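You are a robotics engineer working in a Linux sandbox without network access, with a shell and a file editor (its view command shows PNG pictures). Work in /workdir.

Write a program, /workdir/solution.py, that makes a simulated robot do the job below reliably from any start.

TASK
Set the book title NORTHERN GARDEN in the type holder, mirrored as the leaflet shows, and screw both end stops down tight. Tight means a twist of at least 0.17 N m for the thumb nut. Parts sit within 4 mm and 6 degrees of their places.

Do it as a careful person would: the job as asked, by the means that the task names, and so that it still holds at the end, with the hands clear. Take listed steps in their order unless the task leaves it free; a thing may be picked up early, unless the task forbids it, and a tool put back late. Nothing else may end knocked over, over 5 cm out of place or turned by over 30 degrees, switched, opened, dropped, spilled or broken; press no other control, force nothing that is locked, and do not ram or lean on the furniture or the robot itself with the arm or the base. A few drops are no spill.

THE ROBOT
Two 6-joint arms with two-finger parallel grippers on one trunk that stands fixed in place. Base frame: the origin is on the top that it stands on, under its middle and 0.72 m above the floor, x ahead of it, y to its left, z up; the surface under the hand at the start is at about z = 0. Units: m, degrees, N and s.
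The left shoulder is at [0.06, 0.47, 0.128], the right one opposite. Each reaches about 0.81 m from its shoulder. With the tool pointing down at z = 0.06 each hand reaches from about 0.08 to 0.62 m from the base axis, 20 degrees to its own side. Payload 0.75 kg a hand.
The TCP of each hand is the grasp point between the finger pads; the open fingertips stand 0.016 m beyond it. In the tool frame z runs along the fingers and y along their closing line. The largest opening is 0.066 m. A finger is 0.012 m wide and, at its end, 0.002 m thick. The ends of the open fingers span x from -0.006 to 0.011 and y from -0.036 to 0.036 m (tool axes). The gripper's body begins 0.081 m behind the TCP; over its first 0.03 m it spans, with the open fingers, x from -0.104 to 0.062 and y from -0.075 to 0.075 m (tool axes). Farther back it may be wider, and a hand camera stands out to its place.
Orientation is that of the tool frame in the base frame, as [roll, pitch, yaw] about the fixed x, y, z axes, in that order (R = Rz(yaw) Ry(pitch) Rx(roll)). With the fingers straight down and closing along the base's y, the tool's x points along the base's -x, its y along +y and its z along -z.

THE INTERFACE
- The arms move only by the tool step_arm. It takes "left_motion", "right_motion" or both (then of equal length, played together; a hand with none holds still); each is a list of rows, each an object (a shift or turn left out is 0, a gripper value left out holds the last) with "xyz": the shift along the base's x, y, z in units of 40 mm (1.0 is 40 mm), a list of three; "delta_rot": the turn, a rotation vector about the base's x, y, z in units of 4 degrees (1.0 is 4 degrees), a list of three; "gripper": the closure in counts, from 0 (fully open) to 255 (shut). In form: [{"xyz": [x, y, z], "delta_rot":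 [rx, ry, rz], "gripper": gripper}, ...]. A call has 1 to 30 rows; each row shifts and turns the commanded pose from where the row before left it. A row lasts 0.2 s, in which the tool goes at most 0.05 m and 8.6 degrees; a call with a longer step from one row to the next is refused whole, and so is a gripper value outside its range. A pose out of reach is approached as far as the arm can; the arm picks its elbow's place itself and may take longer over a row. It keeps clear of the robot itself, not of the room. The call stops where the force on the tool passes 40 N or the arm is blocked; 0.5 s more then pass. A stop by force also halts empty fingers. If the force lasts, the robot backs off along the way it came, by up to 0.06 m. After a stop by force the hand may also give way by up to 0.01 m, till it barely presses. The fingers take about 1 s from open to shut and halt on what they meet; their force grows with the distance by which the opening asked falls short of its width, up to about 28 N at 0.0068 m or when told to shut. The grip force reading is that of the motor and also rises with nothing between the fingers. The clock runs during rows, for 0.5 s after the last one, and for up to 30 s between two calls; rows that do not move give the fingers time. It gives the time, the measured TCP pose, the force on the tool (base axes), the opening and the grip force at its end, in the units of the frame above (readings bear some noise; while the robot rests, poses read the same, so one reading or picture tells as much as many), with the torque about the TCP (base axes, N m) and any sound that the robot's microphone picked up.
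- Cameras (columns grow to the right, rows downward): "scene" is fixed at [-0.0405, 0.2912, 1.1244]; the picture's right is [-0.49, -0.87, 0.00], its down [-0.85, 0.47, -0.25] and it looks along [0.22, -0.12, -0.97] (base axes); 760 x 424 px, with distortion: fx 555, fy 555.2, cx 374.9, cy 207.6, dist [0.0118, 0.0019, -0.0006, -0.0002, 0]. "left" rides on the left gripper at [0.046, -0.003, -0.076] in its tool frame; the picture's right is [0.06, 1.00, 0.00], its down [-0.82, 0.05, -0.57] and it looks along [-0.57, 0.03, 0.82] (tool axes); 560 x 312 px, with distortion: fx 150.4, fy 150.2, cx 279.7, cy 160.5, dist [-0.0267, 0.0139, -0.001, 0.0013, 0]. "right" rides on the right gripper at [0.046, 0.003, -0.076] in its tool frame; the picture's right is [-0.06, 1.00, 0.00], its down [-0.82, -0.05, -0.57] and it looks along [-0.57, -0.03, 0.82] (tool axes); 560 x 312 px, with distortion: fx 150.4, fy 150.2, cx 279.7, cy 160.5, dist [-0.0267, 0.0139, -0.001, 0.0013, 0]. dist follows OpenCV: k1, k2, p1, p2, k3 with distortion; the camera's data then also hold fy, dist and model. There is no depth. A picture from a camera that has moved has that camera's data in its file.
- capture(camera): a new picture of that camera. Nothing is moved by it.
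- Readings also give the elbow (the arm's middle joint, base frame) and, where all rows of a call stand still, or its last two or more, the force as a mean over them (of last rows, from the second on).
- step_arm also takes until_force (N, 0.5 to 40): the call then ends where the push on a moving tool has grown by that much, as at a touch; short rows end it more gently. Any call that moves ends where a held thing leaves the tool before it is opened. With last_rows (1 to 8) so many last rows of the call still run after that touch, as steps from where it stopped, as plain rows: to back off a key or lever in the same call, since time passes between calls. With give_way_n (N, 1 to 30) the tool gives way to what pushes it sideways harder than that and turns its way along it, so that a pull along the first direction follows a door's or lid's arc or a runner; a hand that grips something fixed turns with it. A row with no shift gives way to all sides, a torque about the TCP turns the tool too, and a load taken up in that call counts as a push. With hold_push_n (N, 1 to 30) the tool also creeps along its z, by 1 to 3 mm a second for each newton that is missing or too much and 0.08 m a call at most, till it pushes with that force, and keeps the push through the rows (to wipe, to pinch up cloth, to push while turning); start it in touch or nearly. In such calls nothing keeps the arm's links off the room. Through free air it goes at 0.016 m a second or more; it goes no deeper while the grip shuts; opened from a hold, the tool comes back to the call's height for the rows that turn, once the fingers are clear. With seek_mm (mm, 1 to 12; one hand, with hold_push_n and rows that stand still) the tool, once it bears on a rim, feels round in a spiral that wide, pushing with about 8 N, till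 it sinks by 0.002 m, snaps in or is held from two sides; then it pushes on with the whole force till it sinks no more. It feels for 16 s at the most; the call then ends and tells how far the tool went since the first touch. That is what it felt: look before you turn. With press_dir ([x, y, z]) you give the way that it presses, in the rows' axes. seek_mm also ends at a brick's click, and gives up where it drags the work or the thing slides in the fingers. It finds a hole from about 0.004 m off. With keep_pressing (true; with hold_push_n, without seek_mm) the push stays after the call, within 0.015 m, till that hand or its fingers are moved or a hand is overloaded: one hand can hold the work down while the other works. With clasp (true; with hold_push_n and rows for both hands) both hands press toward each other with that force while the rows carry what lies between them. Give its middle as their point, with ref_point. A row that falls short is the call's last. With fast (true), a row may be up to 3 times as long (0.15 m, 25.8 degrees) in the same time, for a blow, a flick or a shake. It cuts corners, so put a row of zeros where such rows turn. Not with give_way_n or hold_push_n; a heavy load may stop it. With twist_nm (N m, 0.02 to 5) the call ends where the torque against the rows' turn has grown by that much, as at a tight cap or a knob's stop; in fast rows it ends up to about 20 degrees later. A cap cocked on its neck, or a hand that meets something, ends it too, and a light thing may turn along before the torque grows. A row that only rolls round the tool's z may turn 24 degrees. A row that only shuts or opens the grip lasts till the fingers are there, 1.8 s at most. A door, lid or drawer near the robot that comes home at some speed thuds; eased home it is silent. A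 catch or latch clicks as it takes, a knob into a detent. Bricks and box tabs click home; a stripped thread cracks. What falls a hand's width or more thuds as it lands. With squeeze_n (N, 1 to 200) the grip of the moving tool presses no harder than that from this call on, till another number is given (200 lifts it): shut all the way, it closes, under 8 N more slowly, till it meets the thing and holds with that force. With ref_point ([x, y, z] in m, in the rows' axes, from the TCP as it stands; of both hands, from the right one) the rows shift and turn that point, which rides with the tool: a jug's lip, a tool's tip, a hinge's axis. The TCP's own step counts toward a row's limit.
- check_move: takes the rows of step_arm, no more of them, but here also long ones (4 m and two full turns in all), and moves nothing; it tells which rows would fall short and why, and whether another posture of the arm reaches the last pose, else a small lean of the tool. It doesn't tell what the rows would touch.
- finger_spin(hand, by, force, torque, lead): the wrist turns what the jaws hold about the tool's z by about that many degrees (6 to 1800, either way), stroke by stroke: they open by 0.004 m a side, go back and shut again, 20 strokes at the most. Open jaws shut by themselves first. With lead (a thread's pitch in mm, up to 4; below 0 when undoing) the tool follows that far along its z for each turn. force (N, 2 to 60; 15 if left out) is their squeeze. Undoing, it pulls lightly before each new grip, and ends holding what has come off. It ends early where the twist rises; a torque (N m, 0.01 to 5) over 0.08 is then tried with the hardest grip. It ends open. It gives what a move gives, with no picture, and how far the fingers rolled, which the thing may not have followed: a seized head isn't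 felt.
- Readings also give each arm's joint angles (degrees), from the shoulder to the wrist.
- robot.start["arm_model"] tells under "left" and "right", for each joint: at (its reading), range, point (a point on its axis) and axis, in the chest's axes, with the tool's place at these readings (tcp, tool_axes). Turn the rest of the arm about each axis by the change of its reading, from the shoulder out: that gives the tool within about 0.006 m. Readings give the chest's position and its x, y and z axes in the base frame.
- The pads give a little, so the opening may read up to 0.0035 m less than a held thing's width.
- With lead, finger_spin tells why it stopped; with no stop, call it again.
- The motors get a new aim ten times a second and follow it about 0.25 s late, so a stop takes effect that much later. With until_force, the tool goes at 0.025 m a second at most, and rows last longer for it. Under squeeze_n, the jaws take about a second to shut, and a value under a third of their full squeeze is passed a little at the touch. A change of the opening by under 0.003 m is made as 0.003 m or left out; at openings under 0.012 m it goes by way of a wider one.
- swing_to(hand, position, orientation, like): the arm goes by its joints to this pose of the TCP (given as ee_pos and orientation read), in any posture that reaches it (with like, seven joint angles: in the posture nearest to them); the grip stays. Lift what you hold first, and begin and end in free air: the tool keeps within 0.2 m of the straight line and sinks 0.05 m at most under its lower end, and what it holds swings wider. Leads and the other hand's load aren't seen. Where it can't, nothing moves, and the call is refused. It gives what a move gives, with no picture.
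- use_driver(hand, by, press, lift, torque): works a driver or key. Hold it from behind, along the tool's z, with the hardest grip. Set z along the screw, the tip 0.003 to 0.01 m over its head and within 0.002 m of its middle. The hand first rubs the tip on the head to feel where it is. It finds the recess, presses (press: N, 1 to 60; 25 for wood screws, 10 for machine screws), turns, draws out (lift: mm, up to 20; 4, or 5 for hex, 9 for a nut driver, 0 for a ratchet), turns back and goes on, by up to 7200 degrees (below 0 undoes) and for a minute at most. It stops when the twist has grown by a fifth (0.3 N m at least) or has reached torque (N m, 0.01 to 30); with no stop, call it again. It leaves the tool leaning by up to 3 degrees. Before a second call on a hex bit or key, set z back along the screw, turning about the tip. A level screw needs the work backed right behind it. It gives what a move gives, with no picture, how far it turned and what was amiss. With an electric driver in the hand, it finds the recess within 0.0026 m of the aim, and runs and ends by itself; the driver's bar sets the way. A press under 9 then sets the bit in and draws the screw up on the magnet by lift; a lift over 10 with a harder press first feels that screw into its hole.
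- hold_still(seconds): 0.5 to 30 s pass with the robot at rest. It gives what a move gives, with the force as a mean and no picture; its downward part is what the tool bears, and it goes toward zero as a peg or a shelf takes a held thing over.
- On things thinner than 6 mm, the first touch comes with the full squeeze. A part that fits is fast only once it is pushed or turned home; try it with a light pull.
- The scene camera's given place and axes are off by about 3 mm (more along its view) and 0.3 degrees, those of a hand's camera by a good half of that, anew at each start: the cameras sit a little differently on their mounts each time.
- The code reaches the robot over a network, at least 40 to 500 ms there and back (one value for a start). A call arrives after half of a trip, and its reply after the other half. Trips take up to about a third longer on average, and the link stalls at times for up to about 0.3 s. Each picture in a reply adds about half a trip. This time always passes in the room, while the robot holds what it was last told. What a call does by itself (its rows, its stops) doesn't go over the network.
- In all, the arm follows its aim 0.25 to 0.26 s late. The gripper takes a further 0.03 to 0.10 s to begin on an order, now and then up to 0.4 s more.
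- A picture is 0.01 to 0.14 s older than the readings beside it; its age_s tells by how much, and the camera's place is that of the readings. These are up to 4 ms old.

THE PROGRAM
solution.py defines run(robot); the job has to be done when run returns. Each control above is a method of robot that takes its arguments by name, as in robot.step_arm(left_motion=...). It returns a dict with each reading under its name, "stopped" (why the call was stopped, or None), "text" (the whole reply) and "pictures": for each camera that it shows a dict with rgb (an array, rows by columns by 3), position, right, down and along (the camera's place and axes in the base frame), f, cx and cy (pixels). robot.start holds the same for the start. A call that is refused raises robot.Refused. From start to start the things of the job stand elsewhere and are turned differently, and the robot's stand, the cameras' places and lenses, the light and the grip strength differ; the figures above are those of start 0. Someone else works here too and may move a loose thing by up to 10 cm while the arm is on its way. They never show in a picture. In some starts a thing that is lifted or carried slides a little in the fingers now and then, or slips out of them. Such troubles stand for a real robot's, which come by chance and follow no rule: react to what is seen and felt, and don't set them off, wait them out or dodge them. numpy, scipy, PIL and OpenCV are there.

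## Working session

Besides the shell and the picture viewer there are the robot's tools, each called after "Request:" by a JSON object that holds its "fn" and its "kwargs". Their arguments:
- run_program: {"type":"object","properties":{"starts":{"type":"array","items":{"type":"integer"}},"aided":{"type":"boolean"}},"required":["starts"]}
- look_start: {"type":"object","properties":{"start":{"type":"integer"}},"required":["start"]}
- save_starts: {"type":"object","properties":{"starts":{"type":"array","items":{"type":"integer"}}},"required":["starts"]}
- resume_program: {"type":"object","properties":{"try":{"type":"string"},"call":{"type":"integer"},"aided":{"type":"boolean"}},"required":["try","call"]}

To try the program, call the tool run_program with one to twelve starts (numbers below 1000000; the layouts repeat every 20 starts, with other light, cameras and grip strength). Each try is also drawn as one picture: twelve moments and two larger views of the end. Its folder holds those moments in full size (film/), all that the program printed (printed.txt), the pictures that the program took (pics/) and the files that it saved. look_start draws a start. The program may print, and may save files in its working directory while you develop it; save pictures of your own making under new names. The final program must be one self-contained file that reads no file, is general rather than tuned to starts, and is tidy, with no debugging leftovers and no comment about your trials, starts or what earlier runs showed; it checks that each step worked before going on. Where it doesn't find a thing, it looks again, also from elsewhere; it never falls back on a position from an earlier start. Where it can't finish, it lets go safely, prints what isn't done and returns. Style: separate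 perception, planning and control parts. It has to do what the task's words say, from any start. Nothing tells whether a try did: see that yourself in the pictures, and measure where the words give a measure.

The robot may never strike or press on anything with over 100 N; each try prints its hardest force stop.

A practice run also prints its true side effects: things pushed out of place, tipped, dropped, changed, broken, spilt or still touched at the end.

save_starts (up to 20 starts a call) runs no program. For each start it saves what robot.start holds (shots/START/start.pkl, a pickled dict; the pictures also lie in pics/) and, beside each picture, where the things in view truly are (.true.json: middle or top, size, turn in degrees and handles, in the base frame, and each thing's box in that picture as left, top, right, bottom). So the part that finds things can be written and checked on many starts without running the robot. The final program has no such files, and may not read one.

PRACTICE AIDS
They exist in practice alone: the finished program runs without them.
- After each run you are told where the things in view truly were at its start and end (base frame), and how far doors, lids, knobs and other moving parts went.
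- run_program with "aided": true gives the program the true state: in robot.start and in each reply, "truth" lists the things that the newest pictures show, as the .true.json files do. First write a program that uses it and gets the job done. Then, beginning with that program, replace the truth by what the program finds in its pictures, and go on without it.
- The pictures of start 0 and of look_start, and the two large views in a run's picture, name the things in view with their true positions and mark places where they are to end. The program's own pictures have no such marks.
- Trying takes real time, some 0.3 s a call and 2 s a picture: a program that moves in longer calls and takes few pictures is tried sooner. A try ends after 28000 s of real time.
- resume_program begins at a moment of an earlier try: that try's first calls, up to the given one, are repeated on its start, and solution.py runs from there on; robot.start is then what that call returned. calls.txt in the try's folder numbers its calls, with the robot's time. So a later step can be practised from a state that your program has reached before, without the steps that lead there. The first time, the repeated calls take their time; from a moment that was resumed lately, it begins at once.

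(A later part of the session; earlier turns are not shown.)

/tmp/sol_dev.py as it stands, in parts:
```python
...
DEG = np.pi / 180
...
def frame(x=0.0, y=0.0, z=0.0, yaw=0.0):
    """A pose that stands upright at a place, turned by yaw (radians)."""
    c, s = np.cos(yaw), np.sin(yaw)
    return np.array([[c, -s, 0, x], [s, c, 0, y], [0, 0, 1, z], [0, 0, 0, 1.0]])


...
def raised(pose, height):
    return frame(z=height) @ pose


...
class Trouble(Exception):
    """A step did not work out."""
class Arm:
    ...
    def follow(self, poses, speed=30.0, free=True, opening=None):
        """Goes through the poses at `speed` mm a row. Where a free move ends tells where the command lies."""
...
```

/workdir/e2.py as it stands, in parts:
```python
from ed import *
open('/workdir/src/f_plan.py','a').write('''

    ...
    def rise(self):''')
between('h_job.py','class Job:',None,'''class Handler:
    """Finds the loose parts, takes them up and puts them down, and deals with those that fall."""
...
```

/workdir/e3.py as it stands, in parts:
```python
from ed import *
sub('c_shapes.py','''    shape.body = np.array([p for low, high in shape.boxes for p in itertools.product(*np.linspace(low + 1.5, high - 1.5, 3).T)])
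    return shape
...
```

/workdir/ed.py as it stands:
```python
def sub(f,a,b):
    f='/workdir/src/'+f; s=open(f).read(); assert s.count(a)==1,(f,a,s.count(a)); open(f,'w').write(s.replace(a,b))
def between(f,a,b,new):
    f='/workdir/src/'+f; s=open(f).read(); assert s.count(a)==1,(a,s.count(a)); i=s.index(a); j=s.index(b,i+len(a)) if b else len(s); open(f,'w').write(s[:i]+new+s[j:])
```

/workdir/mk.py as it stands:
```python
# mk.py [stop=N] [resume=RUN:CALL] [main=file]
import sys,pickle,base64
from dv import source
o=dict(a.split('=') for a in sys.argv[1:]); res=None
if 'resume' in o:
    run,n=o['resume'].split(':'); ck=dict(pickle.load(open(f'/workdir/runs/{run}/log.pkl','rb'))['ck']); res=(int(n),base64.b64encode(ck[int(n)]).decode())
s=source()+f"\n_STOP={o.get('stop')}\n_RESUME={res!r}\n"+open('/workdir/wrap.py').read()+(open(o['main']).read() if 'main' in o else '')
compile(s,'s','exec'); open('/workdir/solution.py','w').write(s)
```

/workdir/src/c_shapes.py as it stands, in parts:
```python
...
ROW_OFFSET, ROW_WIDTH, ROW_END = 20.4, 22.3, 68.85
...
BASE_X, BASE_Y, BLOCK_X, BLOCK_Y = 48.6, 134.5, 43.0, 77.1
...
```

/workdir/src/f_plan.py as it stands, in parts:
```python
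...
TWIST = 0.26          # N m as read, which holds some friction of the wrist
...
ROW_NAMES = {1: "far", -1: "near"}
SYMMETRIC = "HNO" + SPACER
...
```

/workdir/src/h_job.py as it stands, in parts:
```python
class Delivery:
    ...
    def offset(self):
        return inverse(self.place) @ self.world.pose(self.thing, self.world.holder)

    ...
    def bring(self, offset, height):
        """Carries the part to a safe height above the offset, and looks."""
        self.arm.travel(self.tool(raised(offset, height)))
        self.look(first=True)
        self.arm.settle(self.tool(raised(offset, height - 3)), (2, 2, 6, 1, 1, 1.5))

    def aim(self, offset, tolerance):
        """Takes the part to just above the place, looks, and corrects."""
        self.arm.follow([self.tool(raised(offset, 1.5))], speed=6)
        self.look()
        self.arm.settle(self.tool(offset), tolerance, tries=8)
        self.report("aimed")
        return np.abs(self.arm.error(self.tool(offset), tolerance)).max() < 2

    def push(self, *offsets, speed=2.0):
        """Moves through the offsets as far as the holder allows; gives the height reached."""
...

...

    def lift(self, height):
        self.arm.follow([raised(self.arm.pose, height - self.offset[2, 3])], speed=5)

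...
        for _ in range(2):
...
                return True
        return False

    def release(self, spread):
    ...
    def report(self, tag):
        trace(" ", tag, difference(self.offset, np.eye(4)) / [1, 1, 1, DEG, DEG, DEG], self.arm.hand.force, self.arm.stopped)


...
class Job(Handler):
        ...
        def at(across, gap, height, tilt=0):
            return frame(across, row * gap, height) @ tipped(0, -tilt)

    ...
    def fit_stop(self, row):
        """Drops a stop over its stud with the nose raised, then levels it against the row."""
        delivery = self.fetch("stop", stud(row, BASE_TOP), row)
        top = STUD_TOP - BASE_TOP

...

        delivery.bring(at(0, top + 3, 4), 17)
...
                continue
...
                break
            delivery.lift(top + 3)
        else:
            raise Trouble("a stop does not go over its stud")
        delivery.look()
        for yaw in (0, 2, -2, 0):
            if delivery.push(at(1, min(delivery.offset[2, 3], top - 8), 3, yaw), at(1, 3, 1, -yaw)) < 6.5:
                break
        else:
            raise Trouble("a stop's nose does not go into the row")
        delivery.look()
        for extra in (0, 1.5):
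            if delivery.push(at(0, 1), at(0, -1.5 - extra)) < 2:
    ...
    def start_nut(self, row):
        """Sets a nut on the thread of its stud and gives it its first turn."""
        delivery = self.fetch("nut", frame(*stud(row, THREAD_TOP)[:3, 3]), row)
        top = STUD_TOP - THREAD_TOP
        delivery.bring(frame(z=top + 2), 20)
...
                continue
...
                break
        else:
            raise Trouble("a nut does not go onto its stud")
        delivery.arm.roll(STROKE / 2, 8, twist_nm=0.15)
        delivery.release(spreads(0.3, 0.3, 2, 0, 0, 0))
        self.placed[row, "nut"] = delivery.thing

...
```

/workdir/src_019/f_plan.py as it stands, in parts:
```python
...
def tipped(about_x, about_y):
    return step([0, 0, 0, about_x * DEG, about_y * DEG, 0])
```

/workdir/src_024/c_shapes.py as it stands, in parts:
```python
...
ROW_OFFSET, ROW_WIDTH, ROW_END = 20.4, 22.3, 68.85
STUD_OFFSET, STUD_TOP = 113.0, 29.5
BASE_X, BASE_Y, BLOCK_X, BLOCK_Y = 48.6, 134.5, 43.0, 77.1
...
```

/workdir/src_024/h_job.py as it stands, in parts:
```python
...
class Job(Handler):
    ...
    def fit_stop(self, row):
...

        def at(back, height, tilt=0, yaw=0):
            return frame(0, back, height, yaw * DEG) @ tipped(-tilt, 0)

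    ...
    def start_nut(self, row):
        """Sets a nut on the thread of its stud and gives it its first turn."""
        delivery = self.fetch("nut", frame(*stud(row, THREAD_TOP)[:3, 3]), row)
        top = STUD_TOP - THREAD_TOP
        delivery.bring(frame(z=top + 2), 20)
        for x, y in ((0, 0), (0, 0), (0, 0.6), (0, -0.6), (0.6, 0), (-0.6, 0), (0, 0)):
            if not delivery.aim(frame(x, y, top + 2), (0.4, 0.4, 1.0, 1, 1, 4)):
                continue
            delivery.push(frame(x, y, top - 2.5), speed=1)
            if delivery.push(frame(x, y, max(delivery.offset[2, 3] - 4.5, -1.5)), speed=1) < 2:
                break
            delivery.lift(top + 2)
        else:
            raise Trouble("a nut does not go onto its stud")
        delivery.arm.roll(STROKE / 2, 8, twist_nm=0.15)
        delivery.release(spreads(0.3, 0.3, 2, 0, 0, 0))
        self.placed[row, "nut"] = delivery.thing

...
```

Request:
{"fn": "resume_program", "kwargs": {"try": "025_start42", "call": 534}}

```text
start 42: the program ran to its end; ended at 1227 s after 41 calls; force stops 0; side effects: none; picture: runs/027_start42/film.png
truly, at the start (base frame, m): type holder middle [0.22, 0.015, 0.024], turned -90.0 degrees; brass letter middle [0.175, 0.2, 0.02], turned -90.0 degrees; brass letter middle [0.175, -0.22, 0.02], turned -90.0 degrees; brass letter middle [0.175, 0.35, 0.02], turned -90.0 degrees; brass letter middle [0.175, -0.17, 0.02], turned -90.0 degrees; brass letter middle [0.175, -0.32, 0.02], turned -90.0 degrees; brass letter middle [0.305, 0.25, 0.02], turned -90.0 degrees; brass letter middle [0.24, 0.3, 0.02], turned -90.0 degrees; brass letter middle [0.24, 0.35, 0.02], turned -90.0 degrees; blank spacer middle [0.24, 0.2, 0.018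], turned -90.0 degrees; brass letter middle [0.175, -0.27, 0.02], turned -90.0 degrees; brass letter middle [0.305, 0.2, 0.02], turned -90.0 degrees; brass letter middle [0.305, -0.22, 0.02], turned -90.0 degrees; brass letter middle [0.24, -0.17, 0.02], turned -90.0 degrees; brass letter middle [0.24, -0.27, 0.02], turned -90.0 degrees; brass letter middle [0.24, -0.32, 0.02], turned -90.0 degrees
truly, at the end (base frame, m): type holder middle [0.219, 0.015, 0.024], turned -90.0 degrees; brass letter middle [0.199, 0.059, 0.043], turned -90.0 degrees; brass letter middle [0.24, -0.026, 0.043], turned -90.0 degrees; brass letter middle [0.24, -0.008, 0.043], turned -90.0 degrees; brass letter middle [0.24, 0.008, 0.043], turned -90.0 degrees; brass letter middle [0.24, 0.024, 0.043], turned -90.0 degrees; brass letter middle [0.199, 0.043, 0.043], turned -90.0 degrees; brass letter middle [0.24, 0.057, 0.043], turned -91.0 degrees; brass letter middle [0.24, 0.075, 0.043], turned -91.0 degrees; blank spacer middle [0.199, -0.044, 0.041], turned -90.0 degrees; brass letter middle [0.199, -0.027, 0.043], turned -90.0 degrees; brass letter middle [0.199, -0.009, 0.043], turned -90.0 degrees; brass letter middle [0.199, 0.009, 0.043], turned -90.0 degrees; brass letter middle [0.199, 0.026, 0.043], turned -90.0 degrees; brass letter middle [0.24, 0.041, 0.043], turned -90.0 degrees; brass letter middle [0.24, -0.045, 0.043], turned -90.0 degrees
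Traceback (most recent call last):
  File "solution.py", line 2343, in run
    (_main(job, rec) if '_main' in globals() else job.run())
     ~~~~~^^^^^^^^^^
  File "solution.py", line 2365, in _main
    d.push(frame(x,y,top-1.5), speed=1)
    ~~~~~~^^^^^^^^^^^^^^^^^^^^^^^^^^^^^
  File "solution.py", line 1763, in push
    self.check_grip()
    ~~~~~~~~~~~~~~~^^
  File "solution.py", line 1732, in check_grip
    raise Trouble("a part slipped out of the fingers")
<run_path>.Trouble: a part slipped out of the fingers
```

```bash
cd /workdir; cut -c1-230 runs/027_start42/trace.txt | grep -v look | head -60; python mk.py resume=025_start42:338 main=m7.py
```

```text
[534] --- nut right [323.8 -96.8]
[537]   see 0.89
[539]   see 0.90
[540]   grasp [-0.7 -0.3  0.   0.4  0.  -0. ] [0.4 1.1 2.4]
[541]   width 23.80 24.50
[544] == try 1.50 0
[551]   aimed [1.3 0.5 7.5 0.6 0.  0. ] [ 0.8  1.9 -0.9]
[552]   pushed [ 2.5 -0.7  4.9  0.1 -0.1  0. ] [ 0.2 -2.   1.8]
[553] 14.40 ['the right tool went since the first touch: [0.0015, -0.0095, -0.007]']  it sank and bears again, or is held from two sides; the commanded pose is now t
[553]   sought [ 4.5 -8.9 -3.4  0.2 -0.3 -0.2] [-0.8 -0.7  3.6]
[554]   seen [ 5.  -8.9  0.6 18.6 -1.  -1. ] [-0.8 -0.7  3.6]
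[554] holder [216.4  13.9]
[555]   unscrewed [ 2.  -8.7  0.5 17.9  6.4 43.2] [-0.6 -1.3 -0.2]
[556]   lifted [ 2.5 -4.7 15.8 19.   6.5 43.3] [-0.4  1.  -4.5]
[556] == try 0 1.50
[566]   aimed [-0.1  2.6  6.8  0.3  0.  -0.1] [0.5 2.3 0.4]
[567]   pushed [-0.9 -0.3  2.4 -0.1  0.2 -0. ] [0.3 0.2 2.7]
[568] 8.10 ['the right tool went since the first touch: [-0.0001, -0.006, -0.0045]']  it sank and bears again, or is held from two sides; the commanded pose is now t
[568]   sought [-0.8 -5.5 -6.7 -0.1 -0.6 -0.9] [-0.6 -4.6 -3.8]
[569]   seen [-0.4  0.6 -2.1  1.8  1.  -1.6] [-0.6 -4.6 -3.8]
[569] holder [216.1  14. ]
[570]   unscrewed [-1.2  1.1  1.4  1.5 16.6 39.3] [ 6.   1.  -1.5]
[571]   lifted [-1.8  6.5 16.6  2.9 16.7 39.4] [ 0.7 -0.6 -3.5]
[571] == try -1.50 0
[574]   aimed [-1.5  0.3  7.5  0.3 -0.4 -0.5] [-0.3 -1.2 -0.6] stopped in row 4 (right hand): the held thing left the tool; the commanded pose is now the measured one
[575] Traceback (most recent call last):
  File "solution.py", line 2343, in run
    (_main(job, rec) if '_main' in globals() else job.run())
     ~~~~~^^^^^^^^^^
  File "solution.py", line 2365, in _main
    d.push(frame(x,y,top-1.5), speed=1)
    ~~~~~~^^^^^^^^^^^^^^^^^^^^^^^^^^^^^
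  File "solution.py", line 1763, in push
    self.check_grip()
    ~~~~~~~~~~~~~~~^^
  File "solution.py", line 1732, in check_grip
    raise Trouble("a part slipped out of the fingers")
<run_path>.Trouble: a part slipped out of the fingers
```

Request:
{"fn": "resume_program", "kwargs": {"try": "025_start42", "call": 338}}

```text
start 42: the program ran to its end; ended at 893 s after 65 calls; force stops 0; side effects: type stop1 is still touched; picture: runs/028_start42/film.png
truly, at the start (base frame, m): type holder middle [0.22, 0.015, 0.024], turned -90.0 degrees; brass letter middle [0.175, 0.2, 0.02], turned -90.0 degrees; brass letter middle [0.175, -0.22, 0.02], turned -90.0 degrees; brass letter middle [0.175, 0.35, 0.02], turned -90.0 degrees; brass letter middle [0.175, -0.17, 0.02], turned -90.0 degrees; brass letter middle [0.175, -0.32, 0.02], turned -90.0 degrees; brass letter middle [0.305, 0.25, 0.02], turned -90.0 degrees; brass letter middle [0.24, 0.3, 0.02], turned -90.0 degrees; brass letter middle [0.24, 0.35, 0.02], turned -90.0 degrees; blank spacer middle [0.24, 0.2, 0.018], turned -90.0 degrees; brass letter middle [0.175, -0.27, 0.02], turned -90.0 degrees; brass letter middle [0.305, 0.2, 0.02], turned -90.0 degrees; brass letter middle [0.305, -0.22, 0.02], turned -90.0 degrees; brass letter middle [0.24, -0.17, 0.02], turned -90.0 degrees; brass letter middle [0.24, -0.27, 0.02], turned -90.0 degrees; brass letter middle [0.24, -0.32, 0.02], turned -90.0 degrees
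truly, at the end (base frame, m): type holder middle [0.22, 0.014, 0.024], turned -90.0 degrees; brass letter middle [0.2, 0.058, 0.043], turned -90.0 degrees; brass letter middle [0.241, -0.028, 0.043], turned -90.0 degrees; brass letter middle [0.241, -0.01, 0.043], turned -90.0 degrees; brass letter middle [0.24, 0.007, 0.043], turned -90.0 degrees; brass letter middle [0.241, 0.023, 0.043], turned -90.0 degrees; brass letter middle [0.199, 0.041, 0.043], turned -90.0 degrees; brass letter middle [0.24, 0.056, 0.043], turned -91.0 degrees; brass letter middle [0.241, 0.073, 0.043], turned -91.0 degrees; blank spacer middle [0.2, -0.045, 0.041], turned -90.0 degrees; brass letter middle [0.2, -0.028, 0.043], turned -90.0 degrees; brass letter middle [0.199, -0.01, 0.043], turned -90.0 degrees; brass letter middle [0.2, 0.008, 0.043], turned -90.0 degrees; brass letter middle [0.2, 0.025, 0.043], turned -90.0 degrees; brass letter middle [0.24, 0.039, 0.043], turned -90.0 degrees; brass letter middle [0.24, -0.046, 0.043], turned -90.0 degrees
```

```bash
cd /workdir; cut -c1-230 runs/028_start42/trace.txt | head -70
```

```text
[338] --- stop right [325.3  38.5]
[341]   see 0.69
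[343]   see 0.72
[346]   grasp [ 0.4  0.3 -0.7 -0.2  0.1  0.1] [1.  3.2 1.8]
[347]   width 19.20 20.40
[350]   look ho0.71 st0.79 [-1.2  2.8 -0.2 -0.3 -0.1 -0.1]
[351] == try 0 0.30
[353]   look ho0.79 st0.86 [-1.2  2.8 -0.2 -0.3 -0.3 -0.1]
[359]   aimed [ 0.2  0.2 23.9 -4.5  0.1  0. ] [ 0.3  2.4 -1.8]
[360]   pushed [-0.2  1.1 18.6 -3.8 -0.1  0. ] [-0.8 -4.1  3.8]
[361] 3.40 ['the right tool went since the first touch: [-0.0007, 0.0031, -0.0191]']  it sank and bears again, or is held from two sides; the commanded pose is now t
[361]   sought [ 0.2 -2.7 -0.6 -3.9 -0.1  0.3] [-0.8  0.4  2.2]
[362]   look ho0.81 st0.77 [-1.1  2.7 -0.2  0.2 -0.4  0. ]
[362]   seen [-0.5 -1.1  0.1 -4.2  0.1  0.2] [-0.8  0.4  2.2]
[362] holder [217.4  13.7]
[363]   lifted [-1.7 -5.4 34.3 -5.5  0.6  0.3] [ 1.   1.  -3.6]
[363] == try 1.80 0
[365]   look ho0.80 st0.85 [-1.1  2.7 -0.2  0.3 -0.4  0.1]
[366]   aimed [ 1.5 -0.7 24.3 -4.5  0.4  0.1] [-1.3 -1.4  0.6]
[367]   pushed [ 1.5  0.1 17.7 -4.   0.1  0.1] [0.6 2.2 1.7]
[368] 18.50 ['the right tool went since the first touch: [-0.0019, 0.0003, 0.0]'] 
[368]   sought [ 2.9 -2.3 -1.2 -4.1 -0.6  0.4] [-0.8  4.8 10.1]
[369]   look ho0.76 st0.74 [-0.8  2.7 -1.3  0.1  2.5  0.4]
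[369]   seen [ 0.8 -0.9  0.3 -1.3 -1.   0.7] [-0.8  4.8 10.1]
[369] holder [216.6  13.8]
[370]   lifted [ 0.1 -0.5  9.1 -1.6 -0.9  1.1] [ 0.3 -0.1 -3.7]
[370] == try 0 2
[372]   look ho0.77 st0.85 [-0.9  2.7 -1.2  0.   2.3  0.3]
[373]   aimed [ 0.4  1.7 22.8 -3.8 -0.4  0.3] [-1.7 -1.5 -2. ]
[374]   pushed [-0.4  2.  18.6 -4.  -0.1 -0.1] [0.3 0.4 7.7]
[375] 12.50 ['the right tool went since the first touch: [-0.0003, 0.0046, -0.0195]']  it sank and bears again, or is held from two sides; the commanded pose is now t
[375]   sought [ 0.1 -2.6 -0.6 -3.9 -0.  -0. ] [ 0.6 -1.8  0. ]
[376]   look ho0.76 st0.64 [-1.6  2.7 -3.2  0.8  4.4 -0. ]
[376]   seen [-0.5 -1.5  1.7 -1.8  0.7  0.3] [ 0.6 -1.8  0. ]
[376] holder [216.6  13.9]
[377]   lifted [-1.4 -5.6 33.9 -2.9  1.2  0.1] [ 1.   0.5 -3.4]
[377] == try -1.80 0
[379]   look ho0.77 st0.71 [-1.2  2.7 -3.6  0.8  5.1 -0. ]
[382]   aimed [-2.2  0.6 24.6 -3.3  0.1 -0. ] [-1.  -1.3 -1.8]
[383]   pushed [-2.7 -0.1 18.1 -4.   0.  -0.2] [ 0.2 -0.1  9.5]
[384] 16.90 ['the right tool went since the first touch: [-0.0047, 0.003, -0.0069]'] 
[384]   sought [ 1.9 -3.3 11.4 -4.4  0.4 -0.6] [ 2.6 -5.3  5.8]
[385]   look ho0.78 st0.80 [-0.7  2.7 -2.8 -0.1 -1.2  0.1]
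[385]   seen [  1.2  -1.5  10.5 -10.8  -0.5  -0.5] [ 2.6 -5.3  5.8]
[385] holder [216.7  14. ]
[386]   lifted [  1.8  -2.6  16.9 -10.5  -0.1  -1.3] [ 3.9 -5.  -6.8]
[386] == try 0 -1.80
[388]   look ho0.71 st0.79 [-0.7  2.7 -2.7 -0.1 -1.3 -0.1]
[390]   aimed [-0.3 -2.3 24.2 -4.3  0.   0.1] [ 1.3  2.9 -1. ]
[391]   pushed [ 0.8  0.2 18.2 -4.   0.   0.1] [1.6 0.8 3.5]
[392] 18.50 ['the right tool went since the first touch: [0.0005, -0.0005, 0.0]'] 
[392]   sought [-0.2 -0.8  1.2 -4.1  0.   1.3] [-1.1  3.5  8.7]
[393]   look ho0.81 st0.82 [-0.6  2.9 -2.8 -0.1 -1.1  0.5]
[393]   seen [ 0.9 -1.   1.7 -4.1 -0.2  0.3] [-1.1  3.5  8.7]
[393] holder [217.7  12.9]
[394]   lifted [-0.  -0.6 11.  -4.4 -0.3  1.9] [-0.1  3.  -5. ]
[394] == try 0 0.30
[396]   look ho0.76 st0.88 [-0.6  2.9 -2.9 -0.1 -1.1  0.5]
[399]   aimed [ 0.2  0.8 23.8 -4.1 -0.1  0.2] [-0.7  0.9 -0.4]
[400]   pushed [-0.3  1.3 18.  -4.   0.1  0.1] [-0.9 -4.2  3.4]
[401] 18.60 ['the right tool went since the first touch: [-0.0004, 0.0045, -0.0173]']  it sank and bears again, or is held from two sides; the commanded pose is now t
[401]   sought [-0.2 -3.2  1.3 -3.3 -0.1  0. ] [-0.8 -0.9  0.9]
[402]   look ho0.82 st0.71 [-0.4  2.8 -5.7  1.  -0.2  0.5]
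[402]   seen [-0.5 -1.3  4.4 -2.4  1.   0.2] [-0.8 -0.9  0.9]
[402] holder [217.7  13. ]
[403]   lifted [-1.2 -5.3 33.7 -3.4  1.4 -0. ] [ 0.  -0.6 -3.8]
```

```bash
cd /workdir; cat > /tmp/e.py <<'EOF'
from ed import *
sub('c_shapes.py','STUD_OFFSET, STUD_TOP = 113.0, 29.5','STUD_OFFSET, STUD_TOP = 112.6, 29.5')
sub('f_plan.py','''ROW_NAMES =''','''AIMS = [(-0.3, 0), (-0.3, 0), (-0.3, -0.7), (-1, 0), (-0.3, 0.7), (0.5, 0), (-0.8, -0.6), (0.3, 0.6)]   # tried in turn over a stud
ROW_NAMES =''')
sub('h_job.py','''    def lift(self, height):
        self.arm.follow([raised(self.arm.pose, height - self.offset[2, 3])], speed=5)
''','''    def press(self, offset, speed=2.0):
        """A push straight down; gives the height reached, allowing for how the arm yields."""
        return self.push(offset, speed=speed) + max(self.arm.hand.force[2] - 2, 0) / 6

    def lift(self, height):
        self.arm.follow([raised(self.arm.pose, height - self.offset[2, 3])], speed=5)

    def is_fast(self):
        """Whether the part resists a light pull; if it does not, that lifts it by 8 mm."""
        for _ in range(2):
            self.arm.follow([raised(self.arm.pose, 4)], speed=2, free=False)
            self.report("pulled")
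            if self.arm.hand.force[2] < -8.5 or self.arm.hand.opening < self.thing.shape.grip - 4:
                return True
        return False
''')
between('h_job.py','        def at(back, height, tilt=0, yaw=0):','        else:\n            raise Trouble("a stop does not go','''        def at(back, height, tilt=0, yaw=0, across=0):
            return frame(row * across, back, height, yaw * DEG) @ tipped(-tilt, 0)

        delivery.bring(at(0, top + 3, 4), 17)
        for x, y in AIMS:
            if not delivery.aim(at(y + 0.3, top + 3, 4, across=x), (0.6, 0.5, 1.5, 1, 1, 0.5)):
                continue
            if (delivery.press(at(y + 0.3, top - 4, 4, across=x)) < top - 2.2
                    or delivery.press(at(y + 0.8, top - 6, 4, across=x)) < top - 2.8):
                break
            delivery.lift(top + 3)
''')
between('h_job.py','        for x, y in ((0, 0), (0, 0), (0, 0.6)','        else:\n            raise Trouble("a nut does not go','''        for x, y in AIMS:
            if not delivery.aim(frame(x, row * y, top + 2), (0.4, 0.4, 1.0, 1, 1, 4)):
                continue
            delivery.press(frame(x, row * y, top - 2.5), speed=1)
            if delivery.press(frame(x, row * y, max(delivery.offset[2, 3] - 4.5, -1.5)), speed=1) < 0.5 or delivery.is_fast():
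                break
''')
EOF
PYTHONPATH=. python /tmp/e.py; sed -n '/def fit_stop/,/def reach_for/p' src/h_job.py; python mk.py
```

```text
    def fit_stop(self, row):
        """Drops a stop over its stud with the nose raised, then levels it against the row."""
        delivery = self.fetch("stop", stud(row, BASE_TOP), row)
        top = STUD_TOP - BASE_TOP

        def at(back, height, tilt=0, yaw=0, across=0):
            return frame(row * across, back, height, yaw * DEG) @ tipped(-tilt, 0)

        delivery.bring(at(0, top + 3, 4), 17)
        for x, y in AIMS:
            if not delivery.aim(at(y + 0.3, top + 3, 4, across=x), (0.6, 0.5, 1.5, 1, 1, 0.5)):
                continue
            if (delivery.press(at(y + 0.3, top - 4, 4, across=x)) < top - 2.2
                    or delivery.press(at(y + 0.8, top - 6, 4, across=x)) < top - 2.8):
                break
            delivery.lift(top + 3)
        else:
            raise Trouble("a stop does not go over its stud")
        delivery.look()
        for yaw in (0, 2, -2, 0):
            if delivery.push(at(1, min(delivery.offset[2, 3], top - 8), 3, yaw), at(1, 3, 1, -yaw)) < 6.5:
                break
        else:
            raise Trouble("a stop's nose does not go into the row")
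        delivery.look()
        for extra in (0, 1.5):
            if delivery.push(at(0, 1), at(0, -1.5 - extra)) < 2:
                break
        delivery.release(spreads(0.6, 0.6, 0.3, 0, 0, 1.5))
        delivery.inspect(35)
        self.placed[row, "stop"] = delivery.thing

    def start_nut(self, row):
        """Sets a nut on the thread of its stud and gives it its first turn."""
        delivery = self.fetch("nut", frame(*stud(row, THREAD_TOP)[:3, 3]), row)
        top = STUD_TOP - THREAD_TOP
        delivery.bring(frame(z=top + 2), 20)
        for x, y in AIMS:
            if not delivery.aim(frame(x, row * y, top + 2), (0.4, 0.4, 1.0, 1, 1, 4)):
                continue
            delivery.press(frame(x, row * y, top - 2.5), speed=1)
            if delivery.press(frame(x, row * y, max(delivery.offset[2, 3] - 4.5, -1.5)), speed=1) < 0.5 or delivery.is_fast():
                break
        else:
            raise Trouble("a nut does not go onto its stud")
        delivery.arm.roll(STROKE / 2, 8, twist_nm=0.15)
        delivery.release(spreads(0.3, 0.3, 2, 0, 0, 0))
        self.placed[row, "nut"] = delivery.thing

    def reach_for(self, nut, row):
```

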